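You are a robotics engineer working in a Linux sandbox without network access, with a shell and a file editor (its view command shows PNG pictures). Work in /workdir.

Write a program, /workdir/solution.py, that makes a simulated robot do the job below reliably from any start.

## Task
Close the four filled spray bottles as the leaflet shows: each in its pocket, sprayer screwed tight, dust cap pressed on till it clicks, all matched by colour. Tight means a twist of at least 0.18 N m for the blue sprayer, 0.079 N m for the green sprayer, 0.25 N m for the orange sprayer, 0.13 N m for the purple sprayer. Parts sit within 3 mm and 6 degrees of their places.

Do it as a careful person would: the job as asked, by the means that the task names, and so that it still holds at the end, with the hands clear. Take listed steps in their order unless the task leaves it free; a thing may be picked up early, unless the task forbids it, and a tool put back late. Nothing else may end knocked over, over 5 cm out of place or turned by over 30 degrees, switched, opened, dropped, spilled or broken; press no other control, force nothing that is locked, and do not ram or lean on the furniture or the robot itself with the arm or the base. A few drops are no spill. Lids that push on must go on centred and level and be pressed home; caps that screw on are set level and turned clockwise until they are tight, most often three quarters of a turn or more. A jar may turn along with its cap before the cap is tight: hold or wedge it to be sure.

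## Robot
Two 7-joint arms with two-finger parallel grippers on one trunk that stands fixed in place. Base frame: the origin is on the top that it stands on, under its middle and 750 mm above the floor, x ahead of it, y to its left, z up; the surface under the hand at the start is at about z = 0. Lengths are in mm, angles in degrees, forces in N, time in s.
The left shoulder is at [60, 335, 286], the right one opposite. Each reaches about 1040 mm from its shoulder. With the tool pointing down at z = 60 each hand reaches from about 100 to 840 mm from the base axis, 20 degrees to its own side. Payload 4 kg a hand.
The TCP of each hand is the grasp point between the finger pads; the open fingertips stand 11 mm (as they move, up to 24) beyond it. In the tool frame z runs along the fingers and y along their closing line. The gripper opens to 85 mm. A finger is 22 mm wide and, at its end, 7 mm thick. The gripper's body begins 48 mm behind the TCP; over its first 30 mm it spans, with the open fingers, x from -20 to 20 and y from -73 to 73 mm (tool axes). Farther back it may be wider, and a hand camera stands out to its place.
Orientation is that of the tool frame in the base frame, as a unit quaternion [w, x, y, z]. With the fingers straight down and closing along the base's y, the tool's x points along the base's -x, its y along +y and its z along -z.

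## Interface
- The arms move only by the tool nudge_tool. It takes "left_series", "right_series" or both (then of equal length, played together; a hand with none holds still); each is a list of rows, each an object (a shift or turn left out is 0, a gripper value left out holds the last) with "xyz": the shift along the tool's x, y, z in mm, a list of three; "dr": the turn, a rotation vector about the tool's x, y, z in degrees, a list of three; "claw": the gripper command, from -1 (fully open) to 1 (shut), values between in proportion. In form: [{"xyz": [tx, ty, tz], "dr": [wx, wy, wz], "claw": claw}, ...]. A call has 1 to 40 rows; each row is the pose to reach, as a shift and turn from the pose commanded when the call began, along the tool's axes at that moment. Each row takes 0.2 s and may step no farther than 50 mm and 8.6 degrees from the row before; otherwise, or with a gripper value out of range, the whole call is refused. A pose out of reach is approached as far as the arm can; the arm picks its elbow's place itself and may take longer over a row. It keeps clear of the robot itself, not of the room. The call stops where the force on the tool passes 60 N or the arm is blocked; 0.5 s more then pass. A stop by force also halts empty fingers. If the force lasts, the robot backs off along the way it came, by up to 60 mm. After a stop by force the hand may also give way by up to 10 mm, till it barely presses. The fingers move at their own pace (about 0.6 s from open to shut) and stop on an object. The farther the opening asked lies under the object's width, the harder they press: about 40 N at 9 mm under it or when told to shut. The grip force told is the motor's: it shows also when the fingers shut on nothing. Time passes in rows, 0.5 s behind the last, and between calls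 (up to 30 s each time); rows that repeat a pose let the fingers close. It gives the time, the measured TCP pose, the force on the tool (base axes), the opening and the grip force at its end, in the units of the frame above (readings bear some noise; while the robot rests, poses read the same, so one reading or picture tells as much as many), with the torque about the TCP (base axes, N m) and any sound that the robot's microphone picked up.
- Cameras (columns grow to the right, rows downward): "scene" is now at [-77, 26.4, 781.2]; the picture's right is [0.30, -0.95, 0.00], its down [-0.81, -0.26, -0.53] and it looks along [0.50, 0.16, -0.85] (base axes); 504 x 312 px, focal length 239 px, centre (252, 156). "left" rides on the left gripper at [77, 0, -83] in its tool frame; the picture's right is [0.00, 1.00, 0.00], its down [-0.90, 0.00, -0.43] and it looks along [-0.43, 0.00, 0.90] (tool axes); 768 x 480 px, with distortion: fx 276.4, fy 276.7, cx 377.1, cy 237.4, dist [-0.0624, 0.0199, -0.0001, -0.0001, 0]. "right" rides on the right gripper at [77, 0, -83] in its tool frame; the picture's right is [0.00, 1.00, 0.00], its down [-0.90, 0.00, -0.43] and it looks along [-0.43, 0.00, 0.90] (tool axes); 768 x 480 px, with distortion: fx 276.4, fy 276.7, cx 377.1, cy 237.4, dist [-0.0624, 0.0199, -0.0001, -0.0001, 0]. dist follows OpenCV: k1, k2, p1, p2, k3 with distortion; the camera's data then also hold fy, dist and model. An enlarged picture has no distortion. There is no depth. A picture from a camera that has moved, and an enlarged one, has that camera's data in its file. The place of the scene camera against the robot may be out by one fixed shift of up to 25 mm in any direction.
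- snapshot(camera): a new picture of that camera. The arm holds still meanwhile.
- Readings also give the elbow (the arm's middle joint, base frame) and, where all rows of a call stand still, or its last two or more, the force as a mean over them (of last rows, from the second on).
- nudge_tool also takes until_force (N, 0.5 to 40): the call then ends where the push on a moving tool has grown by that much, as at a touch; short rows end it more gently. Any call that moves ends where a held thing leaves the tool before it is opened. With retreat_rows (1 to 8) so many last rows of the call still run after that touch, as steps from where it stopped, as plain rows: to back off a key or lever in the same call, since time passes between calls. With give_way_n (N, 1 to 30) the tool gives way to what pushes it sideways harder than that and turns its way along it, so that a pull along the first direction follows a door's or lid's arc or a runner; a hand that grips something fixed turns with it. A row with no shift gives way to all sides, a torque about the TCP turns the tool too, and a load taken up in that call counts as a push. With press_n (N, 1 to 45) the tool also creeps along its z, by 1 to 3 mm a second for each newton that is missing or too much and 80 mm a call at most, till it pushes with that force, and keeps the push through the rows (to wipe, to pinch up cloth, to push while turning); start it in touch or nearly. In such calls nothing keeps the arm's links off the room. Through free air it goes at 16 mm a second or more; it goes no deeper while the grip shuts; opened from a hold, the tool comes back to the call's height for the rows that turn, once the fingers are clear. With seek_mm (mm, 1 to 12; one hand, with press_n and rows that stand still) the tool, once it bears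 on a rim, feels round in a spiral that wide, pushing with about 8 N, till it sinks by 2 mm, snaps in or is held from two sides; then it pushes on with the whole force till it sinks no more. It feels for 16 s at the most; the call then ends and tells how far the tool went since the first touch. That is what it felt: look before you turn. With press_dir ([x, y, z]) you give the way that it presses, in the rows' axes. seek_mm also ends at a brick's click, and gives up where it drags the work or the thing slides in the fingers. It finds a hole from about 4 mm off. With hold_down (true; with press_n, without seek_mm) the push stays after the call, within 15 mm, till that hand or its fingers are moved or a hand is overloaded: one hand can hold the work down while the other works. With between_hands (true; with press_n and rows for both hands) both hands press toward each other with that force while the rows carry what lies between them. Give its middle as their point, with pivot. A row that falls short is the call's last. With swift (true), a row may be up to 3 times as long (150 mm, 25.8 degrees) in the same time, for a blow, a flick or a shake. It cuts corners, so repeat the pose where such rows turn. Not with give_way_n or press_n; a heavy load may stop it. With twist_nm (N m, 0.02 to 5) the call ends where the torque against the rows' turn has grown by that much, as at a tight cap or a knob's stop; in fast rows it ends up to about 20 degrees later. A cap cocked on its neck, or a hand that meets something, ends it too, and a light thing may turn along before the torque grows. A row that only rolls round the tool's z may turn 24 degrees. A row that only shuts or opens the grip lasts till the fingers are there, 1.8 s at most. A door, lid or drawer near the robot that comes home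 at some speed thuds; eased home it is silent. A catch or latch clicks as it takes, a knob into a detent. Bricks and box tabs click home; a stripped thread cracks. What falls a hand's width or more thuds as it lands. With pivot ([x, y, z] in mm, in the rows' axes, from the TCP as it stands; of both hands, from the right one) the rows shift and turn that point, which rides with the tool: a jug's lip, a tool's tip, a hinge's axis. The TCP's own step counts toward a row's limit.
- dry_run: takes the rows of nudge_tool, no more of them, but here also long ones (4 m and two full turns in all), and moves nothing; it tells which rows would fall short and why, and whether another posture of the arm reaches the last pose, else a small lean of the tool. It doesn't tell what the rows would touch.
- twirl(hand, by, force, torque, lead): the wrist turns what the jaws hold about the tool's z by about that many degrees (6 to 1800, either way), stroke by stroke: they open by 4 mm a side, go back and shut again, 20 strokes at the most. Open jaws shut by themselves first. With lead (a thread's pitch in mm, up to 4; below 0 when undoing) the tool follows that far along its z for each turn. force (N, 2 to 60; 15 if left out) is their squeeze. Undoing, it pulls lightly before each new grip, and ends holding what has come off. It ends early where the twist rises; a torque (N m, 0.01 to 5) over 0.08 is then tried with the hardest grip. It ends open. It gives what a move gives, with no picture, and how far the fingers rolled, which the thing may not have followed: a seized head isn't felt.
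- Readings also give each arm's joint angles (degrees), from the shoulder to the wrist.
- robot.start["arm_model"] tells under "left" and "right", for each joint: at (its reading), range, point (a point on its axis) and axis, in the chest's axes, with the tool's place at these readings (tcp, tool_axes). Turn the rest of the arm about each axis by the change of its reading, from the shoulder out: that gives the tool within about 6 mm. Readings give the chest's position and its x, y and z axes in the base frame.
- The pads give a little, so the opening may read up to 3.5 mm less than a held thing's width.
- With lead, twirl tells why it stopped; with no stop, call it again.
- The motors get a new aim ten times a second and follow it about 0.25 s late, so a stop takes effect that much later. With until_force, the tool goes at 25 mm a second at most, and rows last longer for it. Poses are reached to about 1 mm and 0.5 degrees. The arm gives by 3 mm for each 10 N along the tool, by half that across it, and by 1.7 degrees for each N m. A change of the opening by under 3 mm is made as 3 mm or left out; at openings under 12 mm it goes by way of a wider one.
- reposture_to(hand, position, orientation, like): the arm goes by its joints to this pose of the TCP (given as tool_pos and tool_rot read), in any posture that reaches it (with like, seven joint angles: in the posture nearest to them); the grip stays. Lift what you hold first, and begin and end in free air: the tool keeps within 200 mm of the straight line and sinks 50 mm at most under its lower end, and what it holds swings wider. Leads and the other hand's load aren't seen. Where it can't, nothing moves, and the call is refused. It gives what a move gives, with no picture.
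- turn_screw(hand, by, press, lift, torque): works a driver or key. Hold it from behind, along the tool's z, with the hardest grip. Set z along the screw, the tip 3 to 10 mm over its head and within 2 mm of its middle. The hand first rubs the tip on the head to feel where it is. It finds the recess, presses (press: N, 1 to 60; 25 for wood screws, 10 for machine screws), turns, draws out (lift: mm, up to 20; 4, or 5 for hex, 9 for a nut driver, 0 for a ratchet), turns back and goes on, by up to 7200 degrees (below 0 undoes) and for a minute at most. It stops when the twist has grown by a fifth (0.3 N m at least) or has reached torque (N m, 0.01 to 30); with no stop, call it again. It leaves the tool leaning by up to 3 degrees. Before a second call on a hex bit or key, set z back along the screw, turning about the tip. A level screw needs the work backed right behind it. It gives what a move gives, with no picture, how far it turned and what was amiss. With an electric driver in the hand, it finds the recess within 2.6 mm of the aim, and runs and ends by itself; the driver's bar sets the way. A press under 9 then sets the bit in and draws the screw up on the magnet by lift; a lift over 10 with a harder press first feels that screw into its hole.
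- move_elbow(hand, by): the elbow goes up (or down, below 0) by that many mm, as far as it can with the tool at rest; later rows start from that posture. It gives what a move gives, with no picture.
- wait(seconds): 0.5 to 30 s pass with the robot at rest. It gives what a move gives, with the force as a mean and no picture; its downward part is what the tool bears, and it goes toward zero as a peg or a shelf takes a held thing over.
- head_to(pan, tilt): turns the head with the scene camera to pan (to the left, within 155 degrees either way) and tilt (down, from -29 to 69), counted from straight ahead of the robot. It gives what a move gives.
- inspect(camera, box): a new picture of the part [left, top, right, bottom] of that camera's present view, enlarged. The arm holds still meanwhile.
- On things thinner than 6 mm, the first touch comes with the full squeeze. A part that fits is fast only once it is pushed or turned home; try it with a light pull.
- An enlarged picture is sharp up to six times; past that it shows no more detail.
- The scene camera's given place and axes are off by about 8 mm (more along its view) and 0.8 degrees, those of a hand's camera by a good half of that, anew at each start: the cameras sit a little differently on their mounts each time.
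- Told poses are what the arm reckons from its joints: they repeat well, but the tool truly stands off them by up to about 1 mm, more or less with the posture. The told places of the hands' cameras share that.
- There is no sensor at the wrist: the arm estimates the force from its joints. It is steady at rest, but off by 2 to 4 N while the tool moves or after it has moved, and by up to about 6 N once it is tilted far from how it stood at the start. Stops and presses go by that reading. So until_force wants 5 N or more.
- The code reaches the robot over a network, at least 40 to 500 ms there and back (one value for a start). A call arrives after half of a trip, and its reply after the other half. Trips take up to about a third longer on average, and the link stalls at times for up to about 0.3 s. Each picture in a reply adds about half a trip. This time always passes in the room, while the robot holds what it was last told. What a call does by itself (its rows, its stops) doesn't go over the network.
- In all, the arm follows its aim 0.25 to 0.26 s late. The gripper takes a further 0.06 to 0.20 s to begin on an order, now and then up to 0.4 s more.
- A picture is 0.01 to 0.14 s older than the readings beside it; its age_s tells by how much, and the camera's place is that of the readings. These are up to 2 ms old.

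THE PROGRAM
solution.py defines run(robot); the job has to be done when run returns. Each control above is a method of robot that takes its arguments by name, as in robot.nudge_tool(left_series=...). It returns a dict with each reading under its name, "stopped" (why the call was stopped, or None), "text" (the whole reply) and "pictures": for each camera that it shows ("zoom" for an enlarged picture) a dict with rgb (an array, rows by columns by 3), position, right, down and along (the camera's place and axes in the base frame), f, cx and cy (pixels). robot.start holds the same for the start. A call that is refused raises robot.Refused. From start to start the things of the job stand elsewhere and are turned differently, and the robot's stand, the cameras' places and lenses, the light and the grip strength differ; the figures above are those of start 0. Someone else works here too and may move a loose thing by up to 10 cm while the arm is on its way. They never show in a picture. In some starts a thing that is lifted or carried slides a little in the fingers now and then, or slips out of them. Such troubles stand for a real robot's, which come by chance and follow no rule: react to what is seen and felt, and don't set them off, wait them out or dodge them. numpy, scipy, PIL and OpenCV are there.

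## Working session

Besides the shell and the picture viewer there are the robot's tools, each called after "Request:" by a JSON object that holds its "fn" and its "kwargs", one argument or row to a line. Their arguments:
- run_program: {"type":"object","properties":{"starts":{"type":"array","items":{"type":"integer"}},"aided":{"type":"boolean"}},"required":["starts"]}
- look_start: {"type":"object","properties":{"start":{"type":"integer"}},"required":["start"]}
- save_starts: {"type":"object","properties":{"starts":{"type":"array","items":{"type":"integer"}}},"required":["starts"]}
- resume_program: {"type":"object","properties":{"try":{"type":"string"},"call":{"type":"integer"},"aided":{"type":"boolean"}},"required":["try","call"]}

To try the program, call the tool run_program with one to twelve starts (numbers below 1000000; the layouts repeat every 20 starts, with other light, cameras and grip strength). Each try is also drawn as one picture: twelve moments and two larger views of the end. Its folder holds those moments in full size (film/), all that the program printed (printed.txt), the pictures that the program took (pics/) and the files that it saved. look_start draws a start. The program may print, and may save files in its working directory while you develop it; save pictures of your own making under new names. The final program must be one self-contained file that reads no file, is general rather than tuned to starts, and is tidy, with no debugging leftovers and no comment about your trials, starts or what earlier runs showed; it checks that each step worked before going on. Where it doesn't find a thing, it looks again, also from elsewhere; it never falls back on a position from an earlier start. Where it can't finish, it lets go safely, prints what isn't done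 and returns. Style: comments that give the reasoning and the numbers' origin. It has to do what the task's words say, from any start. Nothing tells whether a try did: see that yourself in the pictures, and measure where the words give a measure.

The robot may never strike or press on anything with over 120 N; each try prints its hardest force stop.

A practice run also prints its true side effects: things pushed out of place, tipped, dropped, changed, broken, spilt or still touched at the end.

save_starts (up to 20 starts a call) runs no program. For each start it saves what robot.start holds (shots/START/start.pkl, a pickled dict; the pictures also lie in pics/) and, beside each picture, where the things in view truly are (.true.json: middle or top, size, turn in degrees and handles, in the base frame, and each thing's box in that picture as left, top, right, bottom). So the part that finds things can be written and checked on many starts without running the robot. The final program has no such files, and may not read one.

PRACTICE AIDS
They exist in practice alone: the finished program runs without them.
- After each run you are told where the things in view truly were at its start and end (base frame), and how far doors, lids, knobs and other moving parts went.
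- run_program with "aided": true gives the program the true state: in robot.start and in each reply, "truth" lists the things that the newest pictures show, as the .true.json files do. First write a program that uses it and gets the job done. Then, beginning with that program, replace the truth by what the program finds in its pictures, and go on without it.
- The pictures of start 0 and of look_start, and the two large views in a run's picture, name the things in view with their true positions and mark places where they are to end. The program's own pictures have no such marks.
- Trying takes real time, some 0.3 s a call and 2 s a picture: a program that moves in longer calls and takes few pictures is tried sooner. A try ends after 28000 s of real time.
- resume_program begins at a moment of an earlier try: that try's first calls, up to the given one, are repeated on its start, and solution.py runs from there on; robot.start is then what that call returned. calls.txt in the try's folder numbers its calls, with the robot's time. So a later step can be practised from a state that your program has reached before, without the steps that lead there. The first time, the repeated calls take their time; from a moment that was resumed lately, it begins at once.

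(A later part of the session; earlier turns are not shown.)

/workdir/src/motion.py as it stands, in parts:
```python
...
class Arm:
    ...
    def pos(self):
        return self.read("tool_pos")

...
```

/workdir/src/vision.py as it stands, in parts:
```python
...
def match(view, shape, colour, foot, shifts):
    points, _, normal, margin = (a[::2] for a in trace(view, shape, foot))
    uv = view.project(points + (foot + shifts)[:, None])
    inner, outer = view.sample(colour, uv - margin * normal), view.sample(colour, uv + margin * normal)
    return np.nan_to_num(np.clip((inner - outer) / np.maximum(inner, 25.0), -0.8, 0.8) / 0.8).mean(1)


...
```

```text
truly, at the end (base frame, mm): fresh cleaner bottle middle [290.0, 308.0, 52.0], turned 74.0 degrees; mint cleaner bottle middle [289.0, 233.0, 52.0], turned -150.0 degrees; orange cleaner bottle middle [214.0, 309.0, 52.0], turned 135.0 degrees; lavender cleaner bottle middle [214.0, 234.0, 52.0], turned -89.0 degrees; blue sprayer middle [290.0, 308.0, 60.0], turned -71.0 degrees; blue dust cap middle [204.0, 504.0, 96.0], turned 6.0 degrees; green sprayer middle [289.0, 233.0, 60.0], turned 8.0 degrees; green dust cap middle [289.0, 233.0, 116.0], turned -24.0 degrees; orange sprayer middle [214.0, 309.0, 60.0], turned -87.0 degrees; orange dust cap middle [304.0, 514.0, 96.0], turned 6.0 degrees; purple sprayer middle [214.0, 234.0, 60.0], turned -20.0 degrees; purple dust cap middle [214.0, 234.0, 116.0], turned -34.0 degrees; dust cap middle [345.0, -198.0, 112.0], turned 40.0 degrees; black spray button middle [345.0, -198.0, 113.0], slid to -0.0 (shut 0.0, open 6.0); dust cap middle [422.0, -227.0, 112.0], turned -70.0 degrees; white spray button middle [422.0, -227.0, 113.0], slid to -0.0 (shut 0.0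, open 6.0)
truly, parts that move: green sprayer button slides from 0 (shut) to 6 (open) mm: -0 at the start, -0 to -0 on the way, -0 at the end; purple sprayer button slides from 0 (shut) to 6 (open) mm: -0 at the start, -0 to -0 on the way, -0 at the end; blue sprayer button slides from 0 (shut) to 6 (open) mm: -0 at the start, -0 to -0 on the way, -0 at the end; orange sprayer button slides from 0 (shut) to 6 (open) mm: -0 at the start, -0 to -0 on the way, -0 at the end; black spray button slides from 0 (shut) to 6 (open) mm: -0 at the start, -0 to -0 on the way, -0 at the end; white spray button slides from 0 (shut) to 6 (open) mm: -0 at the start, -0 to -0 on the way, -0 at the end
Not done: the blue sprayer screwed tight (stopped in row 3 (right hand): the arm was blocked; the commanded pose is now the measured one), nor the steps that follow on it.
Not done: the orange sprayer screwed tight (stopped in row 3 (right hand): the arm was blocked; the commanded pose is now the measured one), nor the steps that follow on it.

start 46: the program ran to its end; ended at 1009 s after 572 calls; force stops 0; side effects: none; picture: runs/024_start46/film.png
truly, at the start (base frame, mm): fresh cleaner bottle middle [282.0, 90.0, 48.0], turned -1.0 degrees; mint cleaner bottle middle [379.0, 88.0, 48.0], turned 39.0 degrees; orange cleaner bottle middle [281.0, 30.0, 48.0], turned 79.0 degrees; lavender cleaner bottle middle [378.0, 28.0, 48.0], turned 119.0 degrees; blue sprayer middle [265.0, 404.0, 57.0], turned -76.0 degrees; blue dust cap middle [205.0, 441.0, 96.0], turned 14.0 degrees; green sprayer middle [363.0, 428.0, 57.0], turned -76.0 degrees; green dust cap middle [254.0, 453.0, 96.0], turned 14.0 degrees; orange sprayer middle [217.0, 393.0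, 57.0], turned -76.0 degrees; orange dust cap middle [302.0, 465.0, 96.0], turned 14.0 degrees; purple sprayer middle [314.0, 416.0, 57.0], turned -76.0 degrees; purple dust cap middle [351.0, 476.0, 96.0], turned 14.0 degrees; green sprayer button middle [363.0, 428.0, 114.0], slid to -0.0 (shut 0.0, open 6.0); purple sprayer button middle [314.0, 416.0, 114.0], slid to -0.0 (shut 0.0, open 6.0); blue sprayer button middle [265.0, 404.0, 114.0], slid to -0.0 (shut 0.0, open 6.0); orange sprayer button middle [217.0, 393.0, 114.0], slid to -0.0 (shut 0.0, open 6.0)
truly, at the end (base frame, mm): fresh cleaner bottle middle [290.0, 258.0, 52.0], turned 125.0 degrees; mint cleaner bottle middle [289.0, 183.0, 52.0], turned -150.0 degrees; orange cleaner bottle middle [214.0, 258.0, 52.0], turned 122.0 degrees; lavender cleaner bottle middle [214.0, 183.0, 52.0], turned -95.0 degrees; blue sprayer middle [290.0, 258.0, 60.0], turned -29.0 degrees; green sprayer middle [289.0, 183.0, 60.0], turned 1.0 degrees; green dust cap middle [289.0, 183.0, 116.0], turned -34.0 degrees; orange sprayer middle [214.0, 258.0, 60.0], turned -119.0 degrees; orange dust cap middle [214.0, 258.0, 116.0], turned -27.0 degrees; dust cap middle [345.0, -248.0, 112.0], turned 40.0 degrees; black spray button middle [345.0, -248.0, 113.0], slid to -0.0 (shut 0.0, open 6.0); dust cap middle [422.0, -277.0, 112.0], turned -70.0 degrees; white spray button middle [422.0, -277.0, 113.0], slid to -0.0 (shut 0.0, open 6.0); sprayer middle [345.0, -248.0, 56.0], turned 40.0 degrees; sprayer middle [422.0, -277.0, 56.0], turned -70.0 degrees; pink spray button middle [502.0, -245.0, 106.0], slid to -0.0 (shut 0.0, open 6.0)
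truly, parts that move: green sprayer button slides from 0 (shut) to 6 (open) mm: -0 at the start, -0 to -0 on the way, -0 at the end; purple sprayer button slides from 0 (shut) to 6 (open) mm: -0 at the start, -0 to -0 on the way, -0 at the end; blue sprayer button slides from 0 (shut) to 6 (open) mm: -0 at the start, -0 to -0 on the way, -0 at the end; orange sprayer button slides from 0 (shut) to 6 (open) mm: -0 at the start, -0 to -0 on the way, -0 at the end; black spray button slides from 0 (shut) to 6 (open) mm: -0 at the start, -0 to -0 on the way, -0 at the end; white spray button slides from 0 (shut) to 6 (open) mm: -0 at the start, -0 to -0 on the way, -0 at the end; pink spray button slides from 0 (shut) to 6 (open) mm: -0 at the start, -0 to -0 on the way, -0 at the end
Not done: the blue sprayer screwed tight (stopped in row 3 (right hand): the arm was blocked; the commanded pose is now the measured one), nor the steps that follow on it.

start 49: the program ran to its end; ended at 931 s after 539 calls; force stops 0; side effects: none; picture: runs/024_start49/film.png
truly, at the start (base frame, mm): fresh cleaner bottle middle [330.0, 113.0, 48.0], turned 6.0 degrees; mint cleaner bottle middle [427.0, 124.0, 48.0], turned 46.0 degrees; orange cleaner bottle middle [337.0, 53.0, 48.0], turned 86.0 degrees; lavender cleaner bottle middle [434.0, 64.0, 48.0], turned 126.0 degrees; blue sprayer middle [297.0, 451.0, 57.0], turned -97.0 degrees; blue dust cap middle [254.0, 507.0, 96.0], turned -7.0 degrees; green sprayer middle [396.0, 438.0, 57.0], turned -97.0 degrees; green dust cap middle [303.0, 500.0, 96.0], turned -7.0 degrees; orange sprayer middle [247.0, 457.0, 57.0], turned -97.0 degrees; orange dust cap middle [353.0, 494.0, 96.0], turned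 -7.0 degrees; purple sprayer middle [346.0, 444.0, 57.0], turned -97.0 degrees; purple dust cap middle [402.0, 487.0, 96.0], turned -7.0 degrees; green sprayer button middle [396.0, 438.0, 114.0], slid to -0.0 (shut 0.0, open 6.0); purple sprayer button middle [346.0, 444.0, 114.0], slid to -0.0 (shut 0.0, open 6.0); dust cap middle [395.0, -198.0, 112.0], turned 40.0 degrees; blue sprayer button middle [297.0, 451.0, 114.0], slid to -0.0 (shut 0.0, open 6.0)
truly, at the end (base frame, mm): fresh cleaner bottle middle [339.0, 308.0, 52.0], turned 151.0 degrees; mint cleaner bottle middle [339.0, 233.0, 52.0], turned -159.0 degrees; orange cleaner bottle middle [264.0, 308.0, 52.0], turned 157.0 degrees; lavender cleaner bottle middle [265.0, 233.0, 52.0], turned -66.0 degrees; blue sprayer middle [339.0, 308.0, 60.0], turned 3.0 degrees; blue dust cap middle [339.0, 308.0, 116.0], turned -6.0 degrees; green sprayer middle [339.0, 233.0, 60.0], turned 1.0 degrees; green dust cap middle [339.0, 233.0, 116.0], turned -21.0 degrees; orange sprayer middle [264.0, 308.0, 60.0], turned -62.0 degrees; orange dust cap middle [353.0, 494.0, 96.0], turned -7.0 degrees; purple sprayer middle [265.0, 233.0, 60.0], turned 6.0 degrees; purple dust cap middle [265.0, 233.0, 116.0], turned -26.0 degrees; dust cap middle [395.0, -198.0, 112.0], turned 40.0 degrees; black spray button middle [395.0, -198.0, 113.0], slid to -0.0 (shut 0.0, open 6.0); dust cap middle [472.0, -227.0, 112.0], turned -70.0 degrees; sprayer middle [395.0, -198.0, 56.0], turned 40.0 degrees
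truly, parts that move: green sprayer button slides from 0 (shut) to 6 (open) mm: -0 at the start, -0 to -0 on the way, -0 at the end; purple sprayer button slides from 0 (shut) to 6 (open) mm: -0 at the start, -0 to -0 on the way, -0 at the end; blue sprayer button slides from 0 (shut) to 6 (open) mm: -0 at the start, -0 to -0 on the way, -0 at the end; orange sprayer button slides from 0 (shut) to 6 (open) mm: -0 at the start, -0 to -0 on the way, -0 at the end; black spray button slides from 0 (shut) to 6 (open) mm: -0 at the start, -0 to -0 on the way, -0 at the end
Not done: the orange sprayer screwed tight (stopped in row 3 (right hand): the arm was blocked; the commanded pose is now the measured one), nor the steps that follow on it.

start 50: the program ran to its end; ended at 892 s after 547 calls; force stops 0; side effects: none; picture: runs/024_start50/film.png
truly, at the start (base frame, mm): fresh cleaner bottle middle [245.0, 80.0, 48.0], turned 1.0 degrees; mint cleaner bottle middle [342.0, 81.0, 48.0], turned 41.0 degrees; orange cleaner bottle middle [246.0, 20.0, 48.0], turned 81.0 degrees; lavender cleaner bottle middle [343.0, 21.0, 48.0], turned 121.0 degrees; blue sprayer middle [267.0, 413.0, 57.0], turned -87.0 degrees; green sprayer middle [367.0, 418.0, 57.0], turned -87.0 degrees; green dust cap middle [265.0, 463.0, 96.0], turned 3.0 degrees; orange sprayer middle [218.0, 410.0, 57.0], turned -87.0 degrees; orange dust cap middle [315.0, 465.0, 96.0], turned 3.0 degrees; purple sprayer middle [317.0, 415.0, 57.0], turned -87.0 degrees; purple dust cap middle [365.0, 468.0, 96.0], turned 3.0 degrees; green sprayer button middle [367.0, 418.0, 114.0], slid to -0.0 (shut 0.0, open 6.0); purple sprayer button middle [317.0, 415.0, 114.0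], slid to -0.0 (shut 0.0, open 6.0); blue sprayer button middle [267.0, 413.0, 114.0], slid to -0.0 (shut 0.0, open 6.0); sprayer rack middle [291.0, 439.0, 43.0], turned -87.0 degrees; capping leaflet middle [604.0, 77.0, 133.0], turned -110.0 degrees
truly, at the end (base frame, mm): fresh cleaner bottle middle [289.0, 258.0, 52.0], turned 45.0 degrees; mint cleaner bottle middle [289.0, 183.0, 52.0], turned -149.0 degrees; orange cleaner bottle middle [214.0, 258.0, 52.0], turned 132.0 degrees; lavender cleaner bottle middle [214.0, 183.0, 52.0], turned -75.0 degrees; blue sprayer middle [289.0, 258.0, 60.0], turned -109.0 degrees; green sprayer middle [289.0, 183.0, 60.0], turned 1.0 degrees; green dust cap middle [289.0, 183.0, 116.0], turned -34.0 degrees; orange sprayer middle [214.0, 258.0, 60.0], turned -110.0 degrees; orange dust cap middle [214.0, 258.0, 116.0], turned -26.0 degrees; dust cap middle [345.0, -248.0, 112.0], turned 40.0 degrees; black spray button middle [345.0, -248.0, 113.0], slid to -0.0 (shut 0.0, open 6.0); dust cap middle [422.0, -277.0, 112.0], turned -70.0 degrees; white spray button middle [422.0, -277.0, 113.0], slid to -0.0 (shut 0.0, open 6.0); sprayer middle [345.0, -248.0, 56.0], turned 40.0 degrees; sprayer middle [422.0, -277.0, 56.0], turned -70.0 degrees; pink spray button middle [502.0, -245.0, 106.0], slid to -0.0 (shut 0.0, open 6.0)
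truly, parts that move: green sprayer button slides from 0 (shut) to 6 (open) mm: -0 at the start, -0 to -0 on the way, -0 at the end; purple sprayer button slides from 0 (shut) to 6 (open) mm: -0 at the start, -0 to -0 on the way, -0 at the end; blue sprayer button slides from 0 (shut) to 6 (open) mm: -0 at the start, -0 to -0 on the way, -0 at the end; orange sprayer button slides from 0 (shut) to 6 (open) mm: -0 at the start, -0 to -0 on the way, -0 at the end; black spray button slides from 0 (shut) to 6 (open) mm: -0 at the start, -0 to -0 on the way, -0 at the end; white spray button slides from 0 (shut) to 6 (open) mm: -0 at the start, -0 to -0 on the way, -0 at the end; pink spray button slides from 0 (shut) to 6 (open) mm: -0 at the start, -0 to -0 on the way, -0 at the end
Not done: the blue sprayer screwed tight (stopped in row 3 (right hand): the arm was blocked; the commanded pose is now the measured one), nor the steps that follow on it.

start 51: the program ran to its end; ended at 804 s after 530 calls; force stops 0; side effects: none; picture: runs/024_start51/film.png
truly, at the start (base frame, mm): fresh cleaner bottle middle [327.0, 66.0, 48.0], turned 2.0 degrees; mint cleaner bottle middle [424.0, 70.0, 48.0], turned 42.0 degrees; orange cleaner bottle middle [329.0, 6.0, 48.0], turned 82.0 degrees; lavender cleaner bottle middle [426.0, 10.0, 48.0], turned 122.0 degrees; blue sprayer middle [281.0, 374.0, 57.0], turned -86.0 degrees; blue dust cap middle [227.0, 420.0, 96.0], turned 4.0 degrees; green sprayer middle [380.0, 382.0, 57.0], turned -86.0 degrees; green dust cap middle [277.0, 424.0, 96.0], turned 4.0 degrees; orange sprayer middle [231.0, 370.0, 57.0], turned -86.0 degrees; orange dust cap middle [327.0, 428.0, 96.0], turned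 4.0 degrees; purple sprayer middle [330.0, 378.0, 57.0], turned -86.0 degrees; purple dust cap middle [376.0, 432.0, 96.0], turned 4.0 degrees; green sprayer button middle [380.0, 382.0, 114.0], slid to -0.0 (shut 0.0, open 6.0); purple sprayer button middle [330.0, 378.0, 114.0], slid to -0.0 (shut 0.0, open 6.0); blue sprayer button middle [281.0, 374.0, 114.0], slid to -0.0 (shut 0.0, open 6.0); orange sprayer button middle [231.0, 370.0, 114.0], slid to -0.0 (shut 0.0, open 6.0)
truly, at the end (base frame, mm): fresh cleaner bottle middle [340.0, 258.0, 52.0], turned 54.0 degrees; mint cleaner bottle middle [339.0, 184.0, 52.0], turned -156.0 degrees; orange cleaner bottle middle [264.0, 258.0, 52.0], turned -152.0 degrees; lavender cleaner bottle middle [264.0, 183.0, 52.0], turned -91.0 degrees; blue sprayer middle [340.0, 258.0, 60.0], turned -98.0 degrees; green sprayer middle [339.0, 184.0, 60.0], turned -2.0 degrees; green dust cap middle [339.0, 184.0, 116.0], turned -29.0 degrees; orange sprayer middle [264.0, 258.0, 60.0], turned -30.0 degrees; orange dust cap middle [264.0, 258.0, 116.0], turned -21.0 degrees; purple sprayer middle [264.0, 183.0, 60.0], turned -25.0 degrees; purple dust cap middle [264.0, 183.0, 116.0], turned -37.0 degrees; dust cap middle [395.0, -248.0, 112.0], turned 40.0 degrees; black spray button middle [395.0, -248.0, 113.0], slid to -0.0 (shut 0.0, open 6.0); sprayer middle [395.0, -248.0, 56.0], turned 40.0 degrees; dust cap middle [472.0, -277.0, 112.0], turned -70.0 degrees; white spray button middle [472.0, -277.0, 113.0], slid to -0.0 (shut 0.0, open 6.0)
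truly, parts that move: green sprayer button slides from 0 (shut) to 6 (open) mm: -0 at the start, -0 to -0 on the way, -0 at the end; purple sprayer button slides from 0 (shut) to 6 (open) mm: -0 at the start, -0 to -0 on the way, -0 at the end; blue sprayer button slides from 0 (shut) to 6 (open) mm: -0 at the start, -0 to -0 on the way, -0 at the end; orange sprayer button slides from 0 (shut) to 6 (open) mm: -0 at the start, -0 to -0 on the way, -0 at the end; black spray button slides from 0 (shut) to 6 (open) mm: -0 at the start, -0 to -0 on the way, -0 at the end; white spray button slides from 0 (shut) to 6 (open) mm: -0 at the start, -0 to -0 on the way, -0 at the end
Not done: the blue sprayer screwed tight (stopped in row 3 (right hand): the arm was blocked; the commanded pose is now the measured one), nor the steps that follow on it.

start 52: the program ran to its end; ended at 986 s after 606 calls; force stops 0; side effects: none; picture: runs/024_start52/film.png
truly, at the start (base frame, mm): fresh cleaner bottle middle [302.0, 60.0, 48.0], turned 5.0 degrees; mint cleaner bottle middle [399.0, 68.0, 48.0], turned 45.0 degrees; orange cleaner bottle middle [306.0, 0.0, 48.0], turned 85.0 degrees; lavender cleaner bottle middle [404.0, 8.0, 48.0], turned 125.0 degrees; blue sprayer middle [312.0, 420.0, 57.0], turned -93.0 degrees; blue dust cap middle [265.0, 473.0, 96.0], turned -3.0 degrees; green sprayer middle [412.0, 415.0, 57.0], turned -93.0 degrees; green dust cap middle [315.0, 470.0, 96.0], turned -3.0 degrees; orange sprayer middle [262.0, 423.0, 57.0], turned -93.0 degrees; orange dust cap middle [365.0, 468.0, 96.0], turned -3.0 degrees; purple sprayer middle [362.0, 418.0, 57.0], turned -93.0 degrees; purple dust cap middle [415.0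, 465.0, 96.0], turned -3.0 degrees; green sprayer button middle [412.0, 415.0, 114.0], slid to -0.0 (shut 0.0, open 6.0); purple sprayer button middle [362.0, 418.0, 114.0], slid to -0.0 (shut 0.0, open 6.0); blue sprayer button middle [312.0, 420.0, 114.0], slid to -0.0 (shut 0.0, open 6.0); filled bottle tray middle [353.0, 34.0, 6.0], turned -85.0 degrees
truly, at the end (base frame, mm): fresh cleaner bottle middle [340.0, 258.0, 52.0], turned 54.0 degrees; mint cleaner bottle middle [339.0, 183.0, 52.0], turned -161.0 degrees; orange cleaner bottle middle [264.0, 259.0, 52.0], turned -8.0 degrees; lavender cleaner bottle middle [264.0, 182.0, 52.0], turned -87.0 degrees; blue sprayer middle [340.0, 258.0, 60.0], turned -111.0 degrees; green sprayer middle [339.0, 183.0, 60.0], turned -8.0 degrees; green dust cap middle [339.0, 183.0, 116.0], turned -8.0 degrees; orange sprayer middle [264.0, 259.0, 60.0], turned 118.0 degrees; orange dust cap middle [365.0, 468.0, 96.0], turned -3.0 degrees; dust cap middle [395.0, -248.0, 112.0], turned 40.0 degrees; black spray button middle [395.0, -248.0, 113.0], slid to -0.0 (shut 0.0, open 6.0); sprayer middle [395.0, -248.0, 56.0], turned 40.0 degrees; dust cap middle [472.0, -277.0, 112.0], turned -70.0 degrees; white spray button middle [472.0, -277.0, 113.0], slid to -0.0 (shut 0.0, open 6.0); sprayer middle [472.0, -277.0, 56.0], turned -70.0 degrees; spray bottle middle [395.0, -248.0, 48.0], turned 40.0 degrees
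truly, parts that move: green sprayer button slides from 0 (shut) to 6 (open) mm: -0 at the start, -0 to -0 on the way, -0 at the end; purple sprayer button slides from 0 (shut) to 6 (open) mm: -0 at the start, -0 to -0 on the way, -0 at the end; blue sprayer button slides from 0 (shut) to 6 (open) mm: -0 at the start, -0 to -0 on the way, -0 at the end; orange sprayer button slides from 0 (shut) to 6 (open) mm: -0 at the start, -0 to -0 on the way, -0 at the end; black spray button slides from 0 (shut) to 6 (open) mm: -0 at the start, -0 to -0 on the way, -0 at the end; white spray button slides from 0 (shut) to 6 (open) mm: -0 at the start, -0 to -0 on the way, -0 at the end
Not done: the blue sprayer screwed tight (stopped in row 3 (right hand): the arm was blocked; the commanded pose is now the measured one), nor the steps that follow on it.
Not done: the orange sprayer screwed tight (stopped in row 3 (right hand): the arm was blocked; the commanded pose is now the measured one), nor the steps that follow on it.

start 55: the program ran to its end; ended at 818 s after 550 calls; force stops 0; side effects: none; picture: runs/024_start55/film.png
truly, at the start (base frame, mm): fresh cleaner bottle middle [303.0, 59.0, 48.0], turned -5.0 degrees; mint cleaner bottle middle [400.0, 51.0, 48.0], turned 35.0 degrees; orange cleaner bottle middle [298.0, -1.0, 48.0], turned 75.0 degrees; lavender cleaner bottle middle [395.0, -9.0, 48.0], turned 115.0 degrees; blue sprayer middle [321.0, 373.0, 57.0], turned -85.0 degrees; blue dust cap middle [267.0, 419.0, 96.0], turned 5.0 degrees; green sprayer middle [421.0, 381.0, 57.0], turned -85.0 degrees; green dust cap middle [317.0, 423.0, 96.0], turned 5.0 degrees; orange sprayer middle [271.0, 369.0, 57.0], turned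 -85.0 degrees; orange dust cap middle [367.0, 427.0, 96.0], turned 5.0 degrees; purple sprayer middle [371.0, 377.0, 57.0], turned -85.0 degrees; purple dust cap middle [417.0, 431.0, 96.0], turned 5.0 degrees; purple sprayer button middle [371.0, 377.0, 114.0], slid to -0.0 (shut 0.0, open 6.0); blue sprayer button middle [321.0, 373.0, 114.0], slid to -0.0 (shut 0.0, open 6.0); green sprayer button middle [421.0, 381.0, 114.0], slid to -0.0 (shut 0.0, open 6.0); filled bottle tray middle [349.0, 25.0, 6.0], turned -95.0 degrees
truly, at the end (base frame, mm): fresh cleaner bottle middle [339.0, 258.0, 52.0], turned 30.0 degrees; mint cleaner bottle middle [339.0, 183.0, 52.0], turned -159.0 degrees; orange cleaner bottle middle [264.0, 258.0, 52.0], turned 121.0 degrees; lavender cleaner bottle middle [264.0, 183.0, 52.0], turned -85.0 degrees; blue sprayer middle [339.0, 258.0, 60.0], turned -114.0 degrees; green sprayer middle [339.0, 183.0, 60.0], turned 2.0 degrees; green dust cap middle [339.0, 183.0, 116.0], turned -28.0 degrees; orange sprayer middle [264.0, 258.0, 60.0], turned -110.0 degrees; orange dust cap middle [264.0, 258.0, 116.0], turned -21.0 degrees; purple sprayer middle [264.0, 183.0, 60.0], turned -10.0 degrees; purple dust cap middle [264.0, 183.0, 116.0], turned -37.0 degrees; dust cap middle [395.0, -248.0, 112.0], turned 40.0 degrees; black spray button middle [395.0, -248.0, 113.0], slid to -0.0 (shut 0.0, open 6.0); sprayer middle [395.0, -248.0, 56.0], turned 40.0 degrees; dust cap middle [472.0, -277.0, 112.0], turned -70.0 degrees; white spray button middle [472.0, -277.0, 113.0], slid to -0.0 (shut 0.0, open 6.0)
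truly, parts that move: purple sprayer button slides from 0 (shut) to 6 (open) mm: -0 at the start, -0 to -0 on the way, -0 at the end; blue sprayer button slides from 0 (shut) to 6 (open) mm: -0 at the start, -0 to -0 on the way, -0 at the end; green sprayer button slides from 0 (shut) to 6 (open) mm: -0 at the start, -0 to -0 on the way, -0 at the end; orange sprayer button slides from 0 (shut) to 6 (open) mm: -0 at the start, -0 to -0 on the way, -0 at the end; black spray button slides from 0 (shut) to 6 (open) mm: -0 at the start, -0 to -0 on the way, -0 at the end; white spray button slides from 0 (shut) to 6 (open) mm: -0 at the start, -0 to -0 on the way, -0 at the end
Not done: the blue sprayer screwed tight (stopped in row 3 (right hand): the arm was blocked; the commanded pose is now the measured one), nor the steps that follow on it.

start 57: the program ran to its end; ended at 934 s after 602 calls; force stops 0; side effects: none; picture: runs/024_start57/film.png
truly, at the start (base frame, mm): fresh cleaner bottle middle [336.0, 62.0, 48.0], turned 10.0 degrees; mint cleaner bottle middle [432.0, 79.0, 48.0], turned 50.0 degrees; orange cleaner bottle middle [347.0, 3.0, 48.0], turned 90.0 degrees; lavender cleaner bottle middle [443.0, 20.0, 48.0], turned 130.0 degrees; blue sprayer middle [297.0, 408.0, 57.0], turned -95.0 degrees; blue dust cap middle [251.0, 462.0, 96.0], turned -5.0 degrees; green sprayer middle [396.0, 400.0, 57.0], turned -95.0 degrees; green dust cap middle [301.0, 458.0, 96.0], turned -5.0 degrees; orange sprayer middle [247.0, 412.0, 57.0], turned -95.0 degrees; orange dust cap middle [350.0, 454.0, 96.0], turned -5.0 degrees; purple sprayer middle [347.0, 404.0, 57.0], turned -95.0 degrees; purple dust cap middle [400.0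, 450.0, 96.0], turned -5.0 degrees; green sprayer button middle [396.0, 400.0, 114.0], slid to -0.0 (shut 0.0, open 6.0); purple sprayer button middle [347.0, 404.0, 114.0], slid to -0.0 (shut 0.0, open 6.0); blue sprayer button middle [297.0, 408.0, 114.0], slid to -0.0 (shut 0.0, open 6.0); filled bottle tray middle [389.0, 41.0, 6.0], turned -80.0 degrees
truly, at the end (base frame, mm): fresh cleaner bottle middle [341.0, 258.0, 52.0], turned 58.0 degrees; mint cleaner bottle middle [339.0, 183.0, 52.0], turned -145.0 degrees; orange cleaner bottle middle [264.0, 258.0, 52.0], turned 6.0 degrees; lavender cleaner bottle middle [264.0, 182.0, 52.0], turned -70.0 degrees; blue sprayer middle [341.0, 258.0, 60.0], turned -104.0 degrees; blue dust cap middle [251.0, 462.0, 96.0], turned -5.0 degrees; green sprayer middle [339.0, 183.0, 60.0], turned 3.0 degrees; green dust cap middle [339.0, 183.0, 116.0], turned -29.0 degrees; orange sprayer middle [264.0, 258.0, 60.0], turned 120.0 degrees; orange dust cap middle [264.0, 258.0, 116.0], turned -20.0 degrees; purple sprayer middle [264.0, 182.0, 60.0], turned -12.0 degrees; dust cap middle [395.0, -248.0, 112.0], turned 40.0 degrees; black spray button middle [395.0, -248.0, 113.0], slid to -0.0 (shut 0.0, open 6.0); sprayer middle [395.0, -248.0, 56.0], turned 40.0 degrees; dust cap middle [472.0, -277.0, 112.0], turned -70.0 degrees; white spray button middle [472.0, -277.0, 113.0], slid to -0.0 (shut 0.0, open 6.0)
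truly, parts that move: green sprayer button slides from 0 (shut) to 6 (open) mm: -0 at the start, -0 to -0 on the way, -0 at the end; purple sprayer button slides from 0 (shut) to 6 (open) mm: -0 at the start, -0 to -0 on the way, -0 at the end; blue sprayer button slides from 0 (shut) to 6 (open) mm: -0 at the start, -0 to -0 on the way, -0 at the end; orange sprayer button slides from 0 (shut) to 6 (open) mm: -0 at the start, -0 to -0 on the way, -0 at the end; black spray button slides from 0 (shut) to 6 (open) mm: -0 at the start, -0 to -0 on the way, -0 at the end; white spray button slides from 0 (shut) to 6 (open) mm: -0 at the start, -0 to -0 on the way, -0 at the end
Not done: the blue sprayer screwed tight (stopped in row 3 (right hand): the arm was blocked; the commanded pose is now the measured one), nor the steps that follow on it.

start 58: the program ran to its end; ended at 823 s after 538 calls; force stops 0; side effects: none; picture: runs/024_start58/film.png
truly, at the start (base frame, mm): fresh cleaner bottle middle [230.0, 115.0, 48.0], turned 3.0 degrees; mint cleaner bottle middle [328.0, 121.0, 48.0], turned 43.0 degrees; orange cleaner bottle middle [234.0, 55.0, 48.0], turned 83.0 degrees; lavender cleaner bottle middle [331.0, 61.0, 48.0], turned 123.0 degrees; blue sprayer middle [194.0, 433.0, 57.0], turned -82.0 degrees; green sprayer middle [293.0, 446.0, 57.0], turned -82.0 degrees; purple dust cap middle [286.0, 496.0, 96.0], turned 8.0 degrees; dust cap middle [598.0, 577.0, 108.0], turned -78.0 degrees; white spray button middle [598.0, 577.0, 109.0], slid to -0.0 (shut 0.0, open 6.0); green sprayer button middle [293.0, 446.0, 114.0], slid to -0.0 (shut 0.0, open 6.0); sprayer middle [598.0, 577.0, 52.0], turned -78.0 degrees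; capping leaflet middle [524.0, 158.0, 133.0], turned -83.0 degrees; spray bottle middle [598.0, 577.0, 44.0], turned -78.0 degrees; green pump head middle [692.0, 494.0, 160.0], slid to -0.0 (shut 0.0, open 11.0); filled bottle tray middle [281.0, 88.0, 6.0], turned -87.0 degrees; green pump swivel middle [691.0, 491.0, 136.0], turned to 0.0 degrees (shut 0.0, open 90.0)
truly, at the end (base frame, mm): fresh cleaner bottle middle [278.0, 307.0, 52.0], turned 80.0 degrees; mint cleaner bottle middle [277.0, 233.0, 52.0], turned -153.0 degrees; orange cleaner bottle middle [203.0, 309.0, 52.0], turned 127.0 degrees; lavender cleaner bottle middle [202.0, 233.0, 52.0], turned -69.0 degrees; blue sprayer middle [278.0, 307.0, 60.0], turned -47.0 degrees; green sprayer middle [277.0, 233.0, 60.0], turned 27.0 degrees; green dust cap middle [277.0, 233.0, 116.0], turned -25.0 degrees; orange sprayer middle [203.0, 309.0, 60.0], turned -77.0 degrees; orange dust cap middle [237.0, 489.0, 96.0], turned 8.0 degrees; purple sprayer middle [202.0, 233.0, 60.0], turned -3.0 degrees; purple dust cap middle [202.0, 233.0, 116.0], turned -35.0 degrees; dust cap middle [372.0, -227.0, 112.0], turned -70.0 degrees; white spray button middle [372.0, -227.0, 113.0], slid to -0.0 (shut 0.0, open 6.0); dust cap middle [295.0, -198.0, 112.0], turned 40.0 degrees; black spray button middle [295.0, -198.0, 113.0], slid to -0.0 (shut 0.0, open 6.0); sprayer middle [372.0, -227.0, 56.0], turned -70.0 degrees
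truly, parts that move: white spray button slides from 0 (shut) to 6 (open) mm: -0 at the start, -0 to -0 on the way, -0 at the end; green sprayer button slides from 0 (shut) to 6 (open) mm: -0 at the start, -0 to -0 on the way, -0 at the end; green pump head slides from 0 (shut) to 11 (open) mm: -0 at the start, -0 to -0 on the way, -0 at the end; green pump swivel turns from 0 (shut) to 90 (open) degrees: 0 at the start, 0 to 0 on the way, 0 at the end; black spray button slides from 0 (shut) to 6 (open) mm: -0 at the start, -0 to -0 on the way, -0 at the end; pink spray button slides from 0 (shut) to 6 (open) mm: -0 at the start, -0 to -0 on the way, -0 at the end; purple sprayer button slides from 0 (shut) to 6 (open) mm: -0 at the start, -0 to -0 on the way, -0 at the end; blue sprayer button slides from 0 (shut) to 6 (open) mm: -0 at the start, -0 to -0 on the way, -0 at the end
Not done: the blue sprayer screwed tight (stopped in row 3 (right hand): the arm was blocked; the commanded pose is now the measured one), nor the steps that follow on it.
Not done: the orange sprayer screwed tight (stopped in row 3 (right hand): the arm was blocked; the commanded pose is now the measured one), nor the steps that follow on it.
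```

```bash
cd /workdir/runs; awk '/inplace_sprayer_blue/{f=1} f{print; n++} n>62{exit}' 024_start40/log.txt | cut -c1-250
```

```text
PIC 64 inplace_sprayer_blue
FIND sprayer blue [337.9 259.1  88.7] 0.98 err [-1.1  0.1 -0.1]
YAW blue ([339.0, 259.0, 52.0], 0) 64.0 None
  [460] r n6  [337.3, 259.5, 129.4] h95 l0 j [64, 56, -3, 49, 3, 75, 29] F [0.7, 0.2, 0.7] Tz -0.09 w 40.2 0.1 ey -20 
  [462] r n1  [337.7, 259.5, 130.0] h95 l-0 j [64, 56, -3, 50, 3, 74, 29] F [2.0, -0.2, 1.2] Tz 0.01 w 16.8 36.8 ey -21 
  [468] r n13 {'press_n': 28.0} [339.6, 261.2, 128.1] h-85 l1 j [76, 58, 32, 51, -27, 77, -136] F [-0.9, -5.5, 27.5] Tz 0.01 w 16.8 36.9 ey 15 
  [469] r n5 {'press_n': 2.0} [338.4, 260.0, 128.3] h-85 l0 j [77, 57, 32, 51, -27, 77, -136] F [3.6, 2.1, 2.2] Tz -0.02 w 16.8 36.6 ey 15 
  [470] r n1  [337.6, 259.5, 127.2] h-85 l-0 j [76, 58, 32, 51, -27, 77, -136] F [0.7, 0.4, -0.5] Tz 0.0 w 40.2 0.0 ey 16 
STROKE blue 1 False False [0.01 0.  ]
  [471] r n1  [337.5, 259.3, 138.6] h-85 l0 j [76, 57, 32, 50, -27, 79, -136] F [0.8, 1.6, -0.4] Tz -0.08 w 40.2 0.1 ey 13 
  [474] r n13  [338.4, 258.9, 138.5] h5 l-0 j [70, 56, 13, 49, -11, 77, -54] F [0.8, 0.3, 0.3] Tz 0.0 w 40.2 0.1 ey -6 
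  [477] r n13  [337.4, 259.5, 137.5] h95 l-0 j [63, 56, -4, 49, 3, 76, 29] F [1.1, -0.1, 0.0] Tz 0.02 w 40.2 0.1 ey -23 
  [478] r n3  [337.9, 258.4, 127.8] h95 l0 j [63, 56, -4, 50, 4, 75, 29] F [1.3, 0.6, 0.3] Tz 0.02 w 40.2 0.0 ey -21 
  [480] r n1  [338.0, 258.5, 128.0] h95 l0 j [63, 56, -4, 50, 4, 75, 29] F [1.4, 0.9, 0.9] Tz 0.04 w 16.8 36.8 ey -21 
  [486] r n13 {'press_n': 28.0} [340.3, 260.2, 126.3] h-85 l0 j [76, 58, 31, 50, -27, 77, -136] F [-1.0, -6.6, 26.5] Tz 0.04 w 16.8 36.5 ey 15 
  [487] r n5 {'press_n': 2.0} [338.9, 260.3, 126.5] h-85 l-0 j [76, 58, 31, 50, -27, 77, -137] F [2.6, 1.3, 1.5] Tz 0.0 w 16.8 36.8 ey 16 
  [488] r n1  [338.1, 259.1, 124.2] h-85 l-0 j [76, 58, 31, 50, -27, 77, -137] F [1.0, 0.5, 0.2] Tz 0.09 w 40.2 0.1 ey 16 
STROKE blue 2 False False [0.01 0.   0.04 0.09]
  [489] r n1  [338.5, 258.5, 138.3] h-85 l-0 j [76, 57, 31, 49, -26, 79, -137] F [0.3, 0.9, 0.0] Tz 0.04 w 40.2 0.1 ey 13 
  [492] r n14  [337.6, 259.4, 137.4] h9 l-0 j [69, 55, 12, 49, -10, 76, -51] F [0.8, 0.9, -0.9] Tz -0.08 w 40.2 0.1 ey -8 
  [495] r n12  [337.6, 258.7, 138.8] h95 l-0 j [63, 56, -5, 49, 4, 76, 28] F [0.9, -1.0, 0.0] Tz 0.03 w 40.2 0.0 ey -25 
  [496] r n3  [337.8, 258.8, 126.0] h95 l-0 j [63, 56, -5, 50, 4, 74, 28] F [0.8, -0.2, 0.2] Tz -0.08 w 40.2 0.0 ey -23 
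  [498] r n1  [338.1, 258.9, 126.7] h95 l-0 j [63, 56, -5, 50, 4, 74, 28] F [1.5, 0.2, 1.1] Tz -0.04 w 16.8 36.3 ey -23 
  [504] r n13 {'press_n': 28.0} [339.5, 261.0, 125.9] h-85 l0 j [76, 58, 30, 51, -26, 76, -136] F [-1.7, -6.9, 28.5] Tz 0.19 w 16.8 36.6 ey 14 
  [505] r n5 {'press_n': 2.0} [339.1, 259.5, 126.0] h-85 l0 j [76, 57, 30, 51, -26, 76, -137] F [1.7, 1.2, 2.8] Tz 0.02 w 16.8 37.4 ey 14 
  [506] r n1  [338.0, 258.9, 125.1] h-85 l0 j [76, 58, 30, 51, -26, 77, -137] F [0.5, 0.1, -0.2] Tz 0.01 w 40.2 0.0 ey 14 
STROKE blue 3 False False [ 0.01  0.    0.04  0.09 -0.04  0.01]
  [507] r n1  [338.2, 259.5, 138.3] h-85 l0 j [75, 57, 30, 49, -26, 79, -137] F [0.9, 0.5, -0.3] Tz -0.06 w 40.2 0.0 ey 12 
  [511] r n14  [337.5, 258.9, 137.9] h8 l-0 j [69, 56, 11, 49, -9, 76, -52] F [0.0, 0.8, 0.7] Tz 0.01 w 40.2 0.1 ey -8 
  [514] r n12  [337.9, 259.3, 137.9] h95 l-0 j [62, 55, -6, 49, 5, 75, 28] F [0.9, 0.2, -1.3] Tz 0.01 w 40.2 0.1 ey -26 
  [515] r n3  [337.7, 259.0, 126.6] h95 l0 j [63, 56, -6, 49, 5, 75, 28] F [0.6, 0.1, 0.3] Tz -0.05 w 40.2 0.1 ey -21 
  [516] r n1  [337.8, 258.9, 126.5] h95 l0 j [63, 56, -6, 49, 5, 75, 28] F [0.6, 0.1, 0.3] Tz -0.03 w 16.8 36.8 ey -21 
  [518] r n5 {'press_n': 45.0} [339.6, 262.7, 126.2] h95 l-1 j [62, 56, -6, 50, 5, 74, 28] F [-3.2, -9.1, 39.0] Tz 0.03 w 16.8 37.1 ey -23 
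  [520] r n9 {'press_n': 45.0} [337.2, 258.5, 125.4] h60 l-4 j [66, 52, 2, 58, 0, 66, -5] F [1.8, -3.2, 45.4] Tz 0.27 w 16.8 36.9 ey -27 
  [521] r n3 {'press_n': 45.0} [336.9, 257.1, 125.4] h54 l-4 j [67, 52, 4, 58, -2, 66, -10] F [6.3, 1.6, 42.2] Tz 0.17 w 16.8 37.0 ey -25 
TWIST blue 3.0 0.15 [ 6.3  1.6 42.2] off 2.116644821738772 z 125.4
YAW blue ([338.0, 258.0, 52.0], 1) 151.0 None
  [523] r n3 {'press_n': 45.0} [334.8, 256.0, 126.1] h48 l-3 j [68, 53, 5, 57, -3, 67, -16] F [1.3, -1.0, 2.5] Tz 0.05 w 16.8 37.4 ey -23 ['stopped in row 3 (right hand): the arm was blocked; the commanded pose is now the measured one']
SETBACK the blue sprayer screwed tight stopped in row 3 (right hand): the arm was blocked; the commanded pose is now the measured one
  [524] r n1  [334.1, 256.7, 124.9] h48 l-3 j [68, 53, 5, 57, -3, 67, -16] F [0.8, 0.1, 0.3] Tz 0.0 w 31.1 0.1 ey -22 
  [525] r n5  [334.8, 256.1, 195.2] h48 l-3 j [67, 49, 4, 51, -3, 77, -16] F [-0.5, 0.5, 0.2] Tz -0.02 w 31.1 0.0 ey -38 
PIC 67 setback
  [528] r n9  [339.5, 257.7, 179.6] h95 l-0 j [63, 54, -6, 44, 4, 82, 28] F [1.2, -0.4, 0.6] Tz 0.06 w 40.2 0.1 ey -30 
PIC 68 inplace_sprayer_blue
FIND sprayer blue [338.5 258.8  85. ] 0.98 err [-1.5  0.8  0.2]
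YAW blue ([340.0, 258.0, 52.0], 0) 151.0 None
  [530] r n6  [338.6, 258.2, 125.5] h95 l-0 j [62, 56, -6, 50, 5, 74, 28] F [0.9, -0.3, 0.5] Tz 0.01 w 40.2 0.0 ey -23 
  [531] r n1  [338.5, 258.5, 125.8] h95 l-0 j [62, 56, -6, 50, 5, 74, 28] F [0.7, 0.0, 0.7] Tz -0.05 w 16.8 37.2 ey -23 
  [533] r n5 {'press_n': 45.0} [339.6, 262.4, 125.7] h95 l-1 j [62, 56, -6, 50, 5, 73, 28] F [-3.5, -7.8, 37.5] Tz -0.06 w 16.8 36.8 ey -24 
  [535] r n9 {'press_n': 45.0} [337.8, 258.7, 125.1] h61 l-4 j [66, 52, 2, 58, 0, 66, -4] F [-0.2, -1.7, 43.2] Tz 0.18 w 16.8 37.3 ey -27 
  [537] r n3 {'press_n': 45.0} [336.9, 256.8, 125.6] h54 l-4 j [67, 52, 4, 58, -2, 66, -10] F [0.2, -0.5, 1.6] Tz -0.01 w 16.8 37.0 ey -25 ['stopped in row 3 (right hand): the arm was blocked; the commanded pose is now the measured one']
SETBACK the blue sprayer screwed tight stopped in row 3 (right hand): the arm was blocked; the commanded pose is now the measured one
  [538] r n1  [336.9, 256.8, 124.6] h54 l-4 j [67, 52, 4, 58, -2, 66, -10] F [0.0, 0.2, 0.3] Tz -0.05 w 31.1 0.1 ey -25 
  [539] r n5  [337.1, 256.6, 195.9] h54 l-4 j [66, 49, 3, 51, -2, 76, -10] F [0.7, 1.2, -0.7] Tz 0.01 w 31.1 0.0 ey -41 
PIC 70 setback
  [542] r n8  [339.8, 257.4, 178.9] h95 l0 j [62, 54, -6, 44, 5, 82, 28] F [0.5, 1.0, -0.7] Tz 0.01 w 39.9 0.0 ey -30 
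PIC 71 inplace_sprayer_blue
FIND sprayer blue [337.6 258.6  85. ] 0.97 err [-1.4  0.6  0.2]
YAW blue ([339.0, 258.0, 52.0], 0) 155.0 None
  [544] r n6  [337.3, 259.0, 125.9] h95 l0 j [62, 56, -6, 49, 5, 75, 28] F [0.8, 0.4, 0.7] Tz -0.05 w 39.9 0.0 ey -22 
  [545] r n1  [337.4, 259.0, 126.1] h95 l0 j [62, 56, -6, 49, 5, 75, 28] F [0.6, 0.3, 0.8] Tz -0.05 w 16.8 36.8 ey -22 
  [546] r n5 {'press_n': 45.0} [338.9, 262.7, 125.9] h95 l-1 j [62, 56, -6, 50, 5, 73, 28] F [-2.4, -7.0, 38.4] Tz -0.03 w 16.8 37.0 ey -25 
  [549] r n8 {'press_n': 45.0} [337.3, 258.8, 125.3] h61 l-4 j [66, 52, 2, 58, 0, 66, -4] F [1.5, -1.3, 43.1] Tz 0.22 w 16.8 36.7 ey -27 
```

```bash
cd /workdir/runs; for d in 024_*; do echo "$d: $(grep SETBACK $d/log.txt | sed 's/SETBACK the //; s/stopped in row//; s/the commanded.*//; s/screwed tight//; s/the arm was//;s/ hand//' | uniq -c | tr -s ' ' | tr '\n' '|' | cut -c1-330)"; done; grep -h "^TIGHT" 024_*/log.txt | sort | awk '{a[$2]=a[$2]" "$3} END{for(k in a)print k,a[k]}'
```

```text
024_start40:  4 blue sprayer 3 (right): blocked; | 1 orange sprayer 3 (right): blocked; |
024_start41:  4 blue sprayer 3 (right): blocked; | 4 orange sprayer 3 (right): blocked; |
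024_start42:  4 blue sprayer 3 (right): blocked; | 4 orange sprayer 3 (right): blocked; |
024_start44:  4 blue sprayer 3 (right): blocked; | 4 orange sprayer 3 (right): blocked; |
024_start46:  4 blue sprayer 3 (right): blocked; | 1 orange sprayer 3 (right): blocked; |
024_start49:  4 orange sprayer 3 (right): blocked; |
024_start50:  4 blue sprayer 3 (right): blocked; | 1 orange sprayer 3 (right): blocked; |
024_start51:  4 blue sprayer 3 (right): blocked; |
024_start52:  1 blue bottle into its pocket 5 (right): the held thing left the tool; | 4 blue sprayer 3 (right): blocked; | 4 orange sprayer 3 (right): blocked; |
024_start55:  4 blue sprayer 3 (right): blocked; | 1 orange sprayer 3 (right): blocked; |
024_start57:  4 blue sprayer 3 (right): blocked; | 3 orange sprayer 3 (right): blocked; |
024_start58:  1 blue sprayer 9 (right): blocked; | 3 blue sprayer 3 (right): blocked; | 4 orange sprayer 3 (right): blocked; |
orange  0.35 0.41 0.43 0.44 0.47 0.48
purple  0.12 0.14 0.14 0.15 0.16 0.21 0.22 0.22 0.23 0.23 0.24 0.24 0.25
green  0.04 0.13 0.13 0.14 0.14 0.14 0.17 0.18 0.19 0.2 0.2 0.23 0.26
blue  0.17 0.23
```

```bash
cd /workdir/runs; cat > ../blk.py <<'E'
import re,glob,sys,collections,numpy as np
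R=collections.defaultdict(list)
for f in sorted(glob.glob(sys.argv[1]+'_*/log.txt')):
    prev=None
    for l in open(f):
        m=re.match(r"\s+\[(\d+)\] (\w) n(\d+) (\{.*?\})? ?(\[.*?\]) h(\S+) l(\S+) j (\[.*?\]) F (\[.*?\])",l)
        if not m: continue
        o=eval(m.group(4) or '{}'); j=np.array(eval(m.group(8))); F=np.array(eval(m.group(9))); pos=np.array(eval(m.group(5)))
        if o.get('press_n',0)>=26:
            R[m.group(2),o['press_n'],int(m.group(3)),'blocked' in l].append((round(np.hypot(pos[0]-60,pos[1]+(335 if m.group(2)=='r' else -335))),round(prev[2]),round(F[2])))
        prev=F
for k in sorted(R):
    a=np.array(R[k]); print(k,len(a),'reach',np.percentile(a[:,0],[0,50,100]),'Fprev',np.percentile(a[:,1],[0,50,100]),'F',np.percentile(a[:,2],[0,50,100]))
E
python3 ../blk.py 022; echo; python3 ../blk.py 024; cat ../tw.py
```

```text
('l', 28.0, 13, False) 6 reach [282. 283. 283.] Fprev [1. 2. 6.] F [25. 27. 29.]
('l', 45.0, 2, False) 28 reach [266.  274.5 284. ] Fprev [42.  46.5 51. ] F [44. 47. 51.]
('l', 45.0, 3, False) 3 reach [278. 279. 279.] Fprev [44. 44. 47.] F [42. 43. 44.]
('l', 45.0, 4, False) 3 reach [282. 283. 283.] Fprev [48. 48. 50.] F [40. 42. 43.]
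('l', 45.0, 9, False) 3 reach [283. 284. 284.] Fprev [0. 1. 3.] F [43. 44. 44.]
('r', 28.0, 13, False) 84 reach [495.  609.5 682. ] Fprev [-3.  2.  7.] F [25. 28. 30.]
('r', 30.0, 2, False) 23 reach [523. 592. 636.] Fprev [28. 29. 31.] F [28. 30. 31.]
('r', 30.0, 3, False) 1 reach [586. 586. 586.] Fprev [29. 29. 29.] F [28. 28. 28.]
('r', 30.0, 4, False) 1 reach [592. 592. 592.] Fprev [28. 28. 28.] F [34. 34. 34.]
('r', 30.0, 9, False) 11 reach [523. 593. 636.] Fprev [0. 2. 3.] F [28. 29. 31.]
('r', 37.142857142857146, 2, False) 38 reach [495.  551.5 607. ] Fprev [35. 37. 39.] F [35. 37. 39.]
('r', 37.142857142857146, 3, False) 2 reach [555. 555. 555.] Fprev [36. 37. 38.] F [36.  36.5 37. ]
('r', 37.142857142857146, 4, False) 2 reach [559.  559.5 560. ] Fprev [37. 38. 39.] F [40. 41. 42.]
('r', 37.142857142857146, 9, False) 11 reach [495. 560. 607.] Fprev [-2.  2.  6.] F [36. 37. 39.]
('r', 45.0, 2, False) 1025 reach [554. 625. 683.] Fprev [40. 45. 48.] F [42. 45. 49.]
('r', 45.0, 2, True) 13 reach [664. 665. 670.] Fprev [44. 45. 46.] F [1. 3. 4.]
('r', 45.0, 3, False) 103 reach [562. 627. 677.] Fprev [42. 45. 49.] F [40. 43. 46.]
('r', 45.0, 4, False) 90 reach [568. 634. 685.] Fprev [43. 45. 48.] F [44. 47. 50.]
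('r', 45.0, 9, False) 110 reach [567. 633. 684.] Fprev [-2.  1.  7.] F [42. 45. 48.]

('l', 28.0, 13, False) 3 reach [282. 282. 282.] Fprev [1. 3. 3.] F [28. 29. 30.]
('l', 45.0, 2, False) 1 reach [280. 280. 280.] Fprev [45. 45. 45.] F [43. 43. 43.]
('l', 45.0, 3, False) 8 reach [277. 278. 279.] Fprev [44.  46.5 48. ] F [44.  45.5 48. ]
('l', 45.0, 5, False) 1 reach [283. 283. 283.] Fprev [1. 1. 1.] F [46. 46. 46.]
('l', 45.0, 9, False) 1 reach [278. 278. 278.] Fprev [46. 46. 46.] F [47. 47. 47.]
('r', 28.0, 13, False) 144 reach [542.  615.5 686. ] Fprev [-1.  2.  4.] F [25. 28. 31.]
('r', 30.0, 2, False) 13 reach [567. 589. 634.] Fprev [30. 31. 31.] F [28. 29. 31.]
('r', 30.0, 3, False) 60 reach [568. 592. 637.] Fprev [29. 30. 34.] F [29. 30. 34.]
('r', 30.0, 5, False) 13 reach [570. 593. 635.] Fprev [-1.  1.  4.] F [28. 29. 31.]
('r', 30.0, 8, False) 2 reach [571.  581.5 592. ] Fprev [29. 30. 31.] F [29. 30. 31.]
('r', 30.0, 9, False) 11 reach [571. 593. 637.] Fprev [28. 29. 30.] F [29. 30. 32.]
('r', 37.142857142857146, 2, False) 13 reach [542. 558. 605.] Fprev [36. 38. 40.] F [35. 36. 37.]
('r', 37.142857142857146, 3, False) 82 reach [545. 563. 610.] Fprev [34.  37.5 40. ] F [34. 37. 40.]
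('r', 37.142857142857146, 5, False) 13 reach [543. 561. 609.] Fprev [0. 2. 4.] F [33. 36. 37.]
('r', 37.142857142857146, 8, False) 3 reach [549. 566. 593.] Fprev [36. 36. 37.] F [36. 37. 37.]
('r', 37.142857142857146, 9, False) 10 reach [549. 566. 612.] Fprev [33. 36. 37.] F [38. 38. 40.]
('r', 45.0, 2, False) 1 reach [636. 636. 636.] Fprev [46. 46. 46.] F [44. 44. 44.]
('r', 45.0, 3, False) 220 reach [604. 623. 663.] Fprev [41. 45. 48.] F [41. 45. 48.]
('r', 45.0, 3, True) 74 reach [605.  652.5 681. ] Fprev [41. 44. 47.] F [0. 2. 4.]
('r', 45.0, 4, False) 1 reach [628. 628. 628.] Fprev [46. 46. 46.] F [45. 45. 45.]
('r', 45.0, 5, False) 82 reach [617. 660. 688.] Fprev [-2.  1.  4.] F [35. 38. 42.]
('r', 45.0, 8, False) 22 reach [629. 656. 683.] Fprev [35. 38. 41.] F [41. 44. 45.]
('r', 45.0, 9, False) 59 reach [614. 655. 683.] Fprev [35. 39. 42.] F [42. 44. 46.]
('r', 45.0, 9, True) 1 reach [677. 677. 677.] Fprev [36. 36. 36.] F [1. 1. 1.]
import re,glob,sys
for d in sorted(glob.glob(sys.argv[1]+'_*')):
    L=open(d+'/log.txt').read().split('\n')
    rows={};side='';y0={}
    for i,l in enumerate(L):
        m=re.search(r'\] ([lr]) n',l)
        if m: side=m.group(1)
        m=re.match(r'YAW (\w+) \((.*), (\d+)\) (\S+)',l)
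        if m and m.group(4)!='None':
            c=m.group(1); a=float(m.group(4))
            if c not in y0: y0[c]=a; continue
            if c in rows and rows[c]: rows[c][-1]+=f"/{(a-y0[c])%360+360:.0f}/t{m.group(3)}"
        m=re.match(r'TWIST (\w+) (\S+) (\S+) \[(.*)\]',l)
        if m:
            F=[float(x) for x in m.group(4).split()]
            rows.setdefault(m.group(1),[]).append(f"{side if not rows.get(m.group(1)) else ''}{float(m.group(3)):.2f}"+(f"/F{(F[0]**2+F[1]**2)**.5:.0f}" if float(m.group(2)) else ''))
        m=re.match(r'STROKE (\w+) (\d)',l)
        if m and rows.get(m.group(1)): rows[m.group(1)].append('|')
        if 'crack' in l: print('CRACK',l)
    for c,r in rows.items():
        if c in sys.argv[2:]: print(d[4:],c[:2],' '.join(r)[:int(420)])
```

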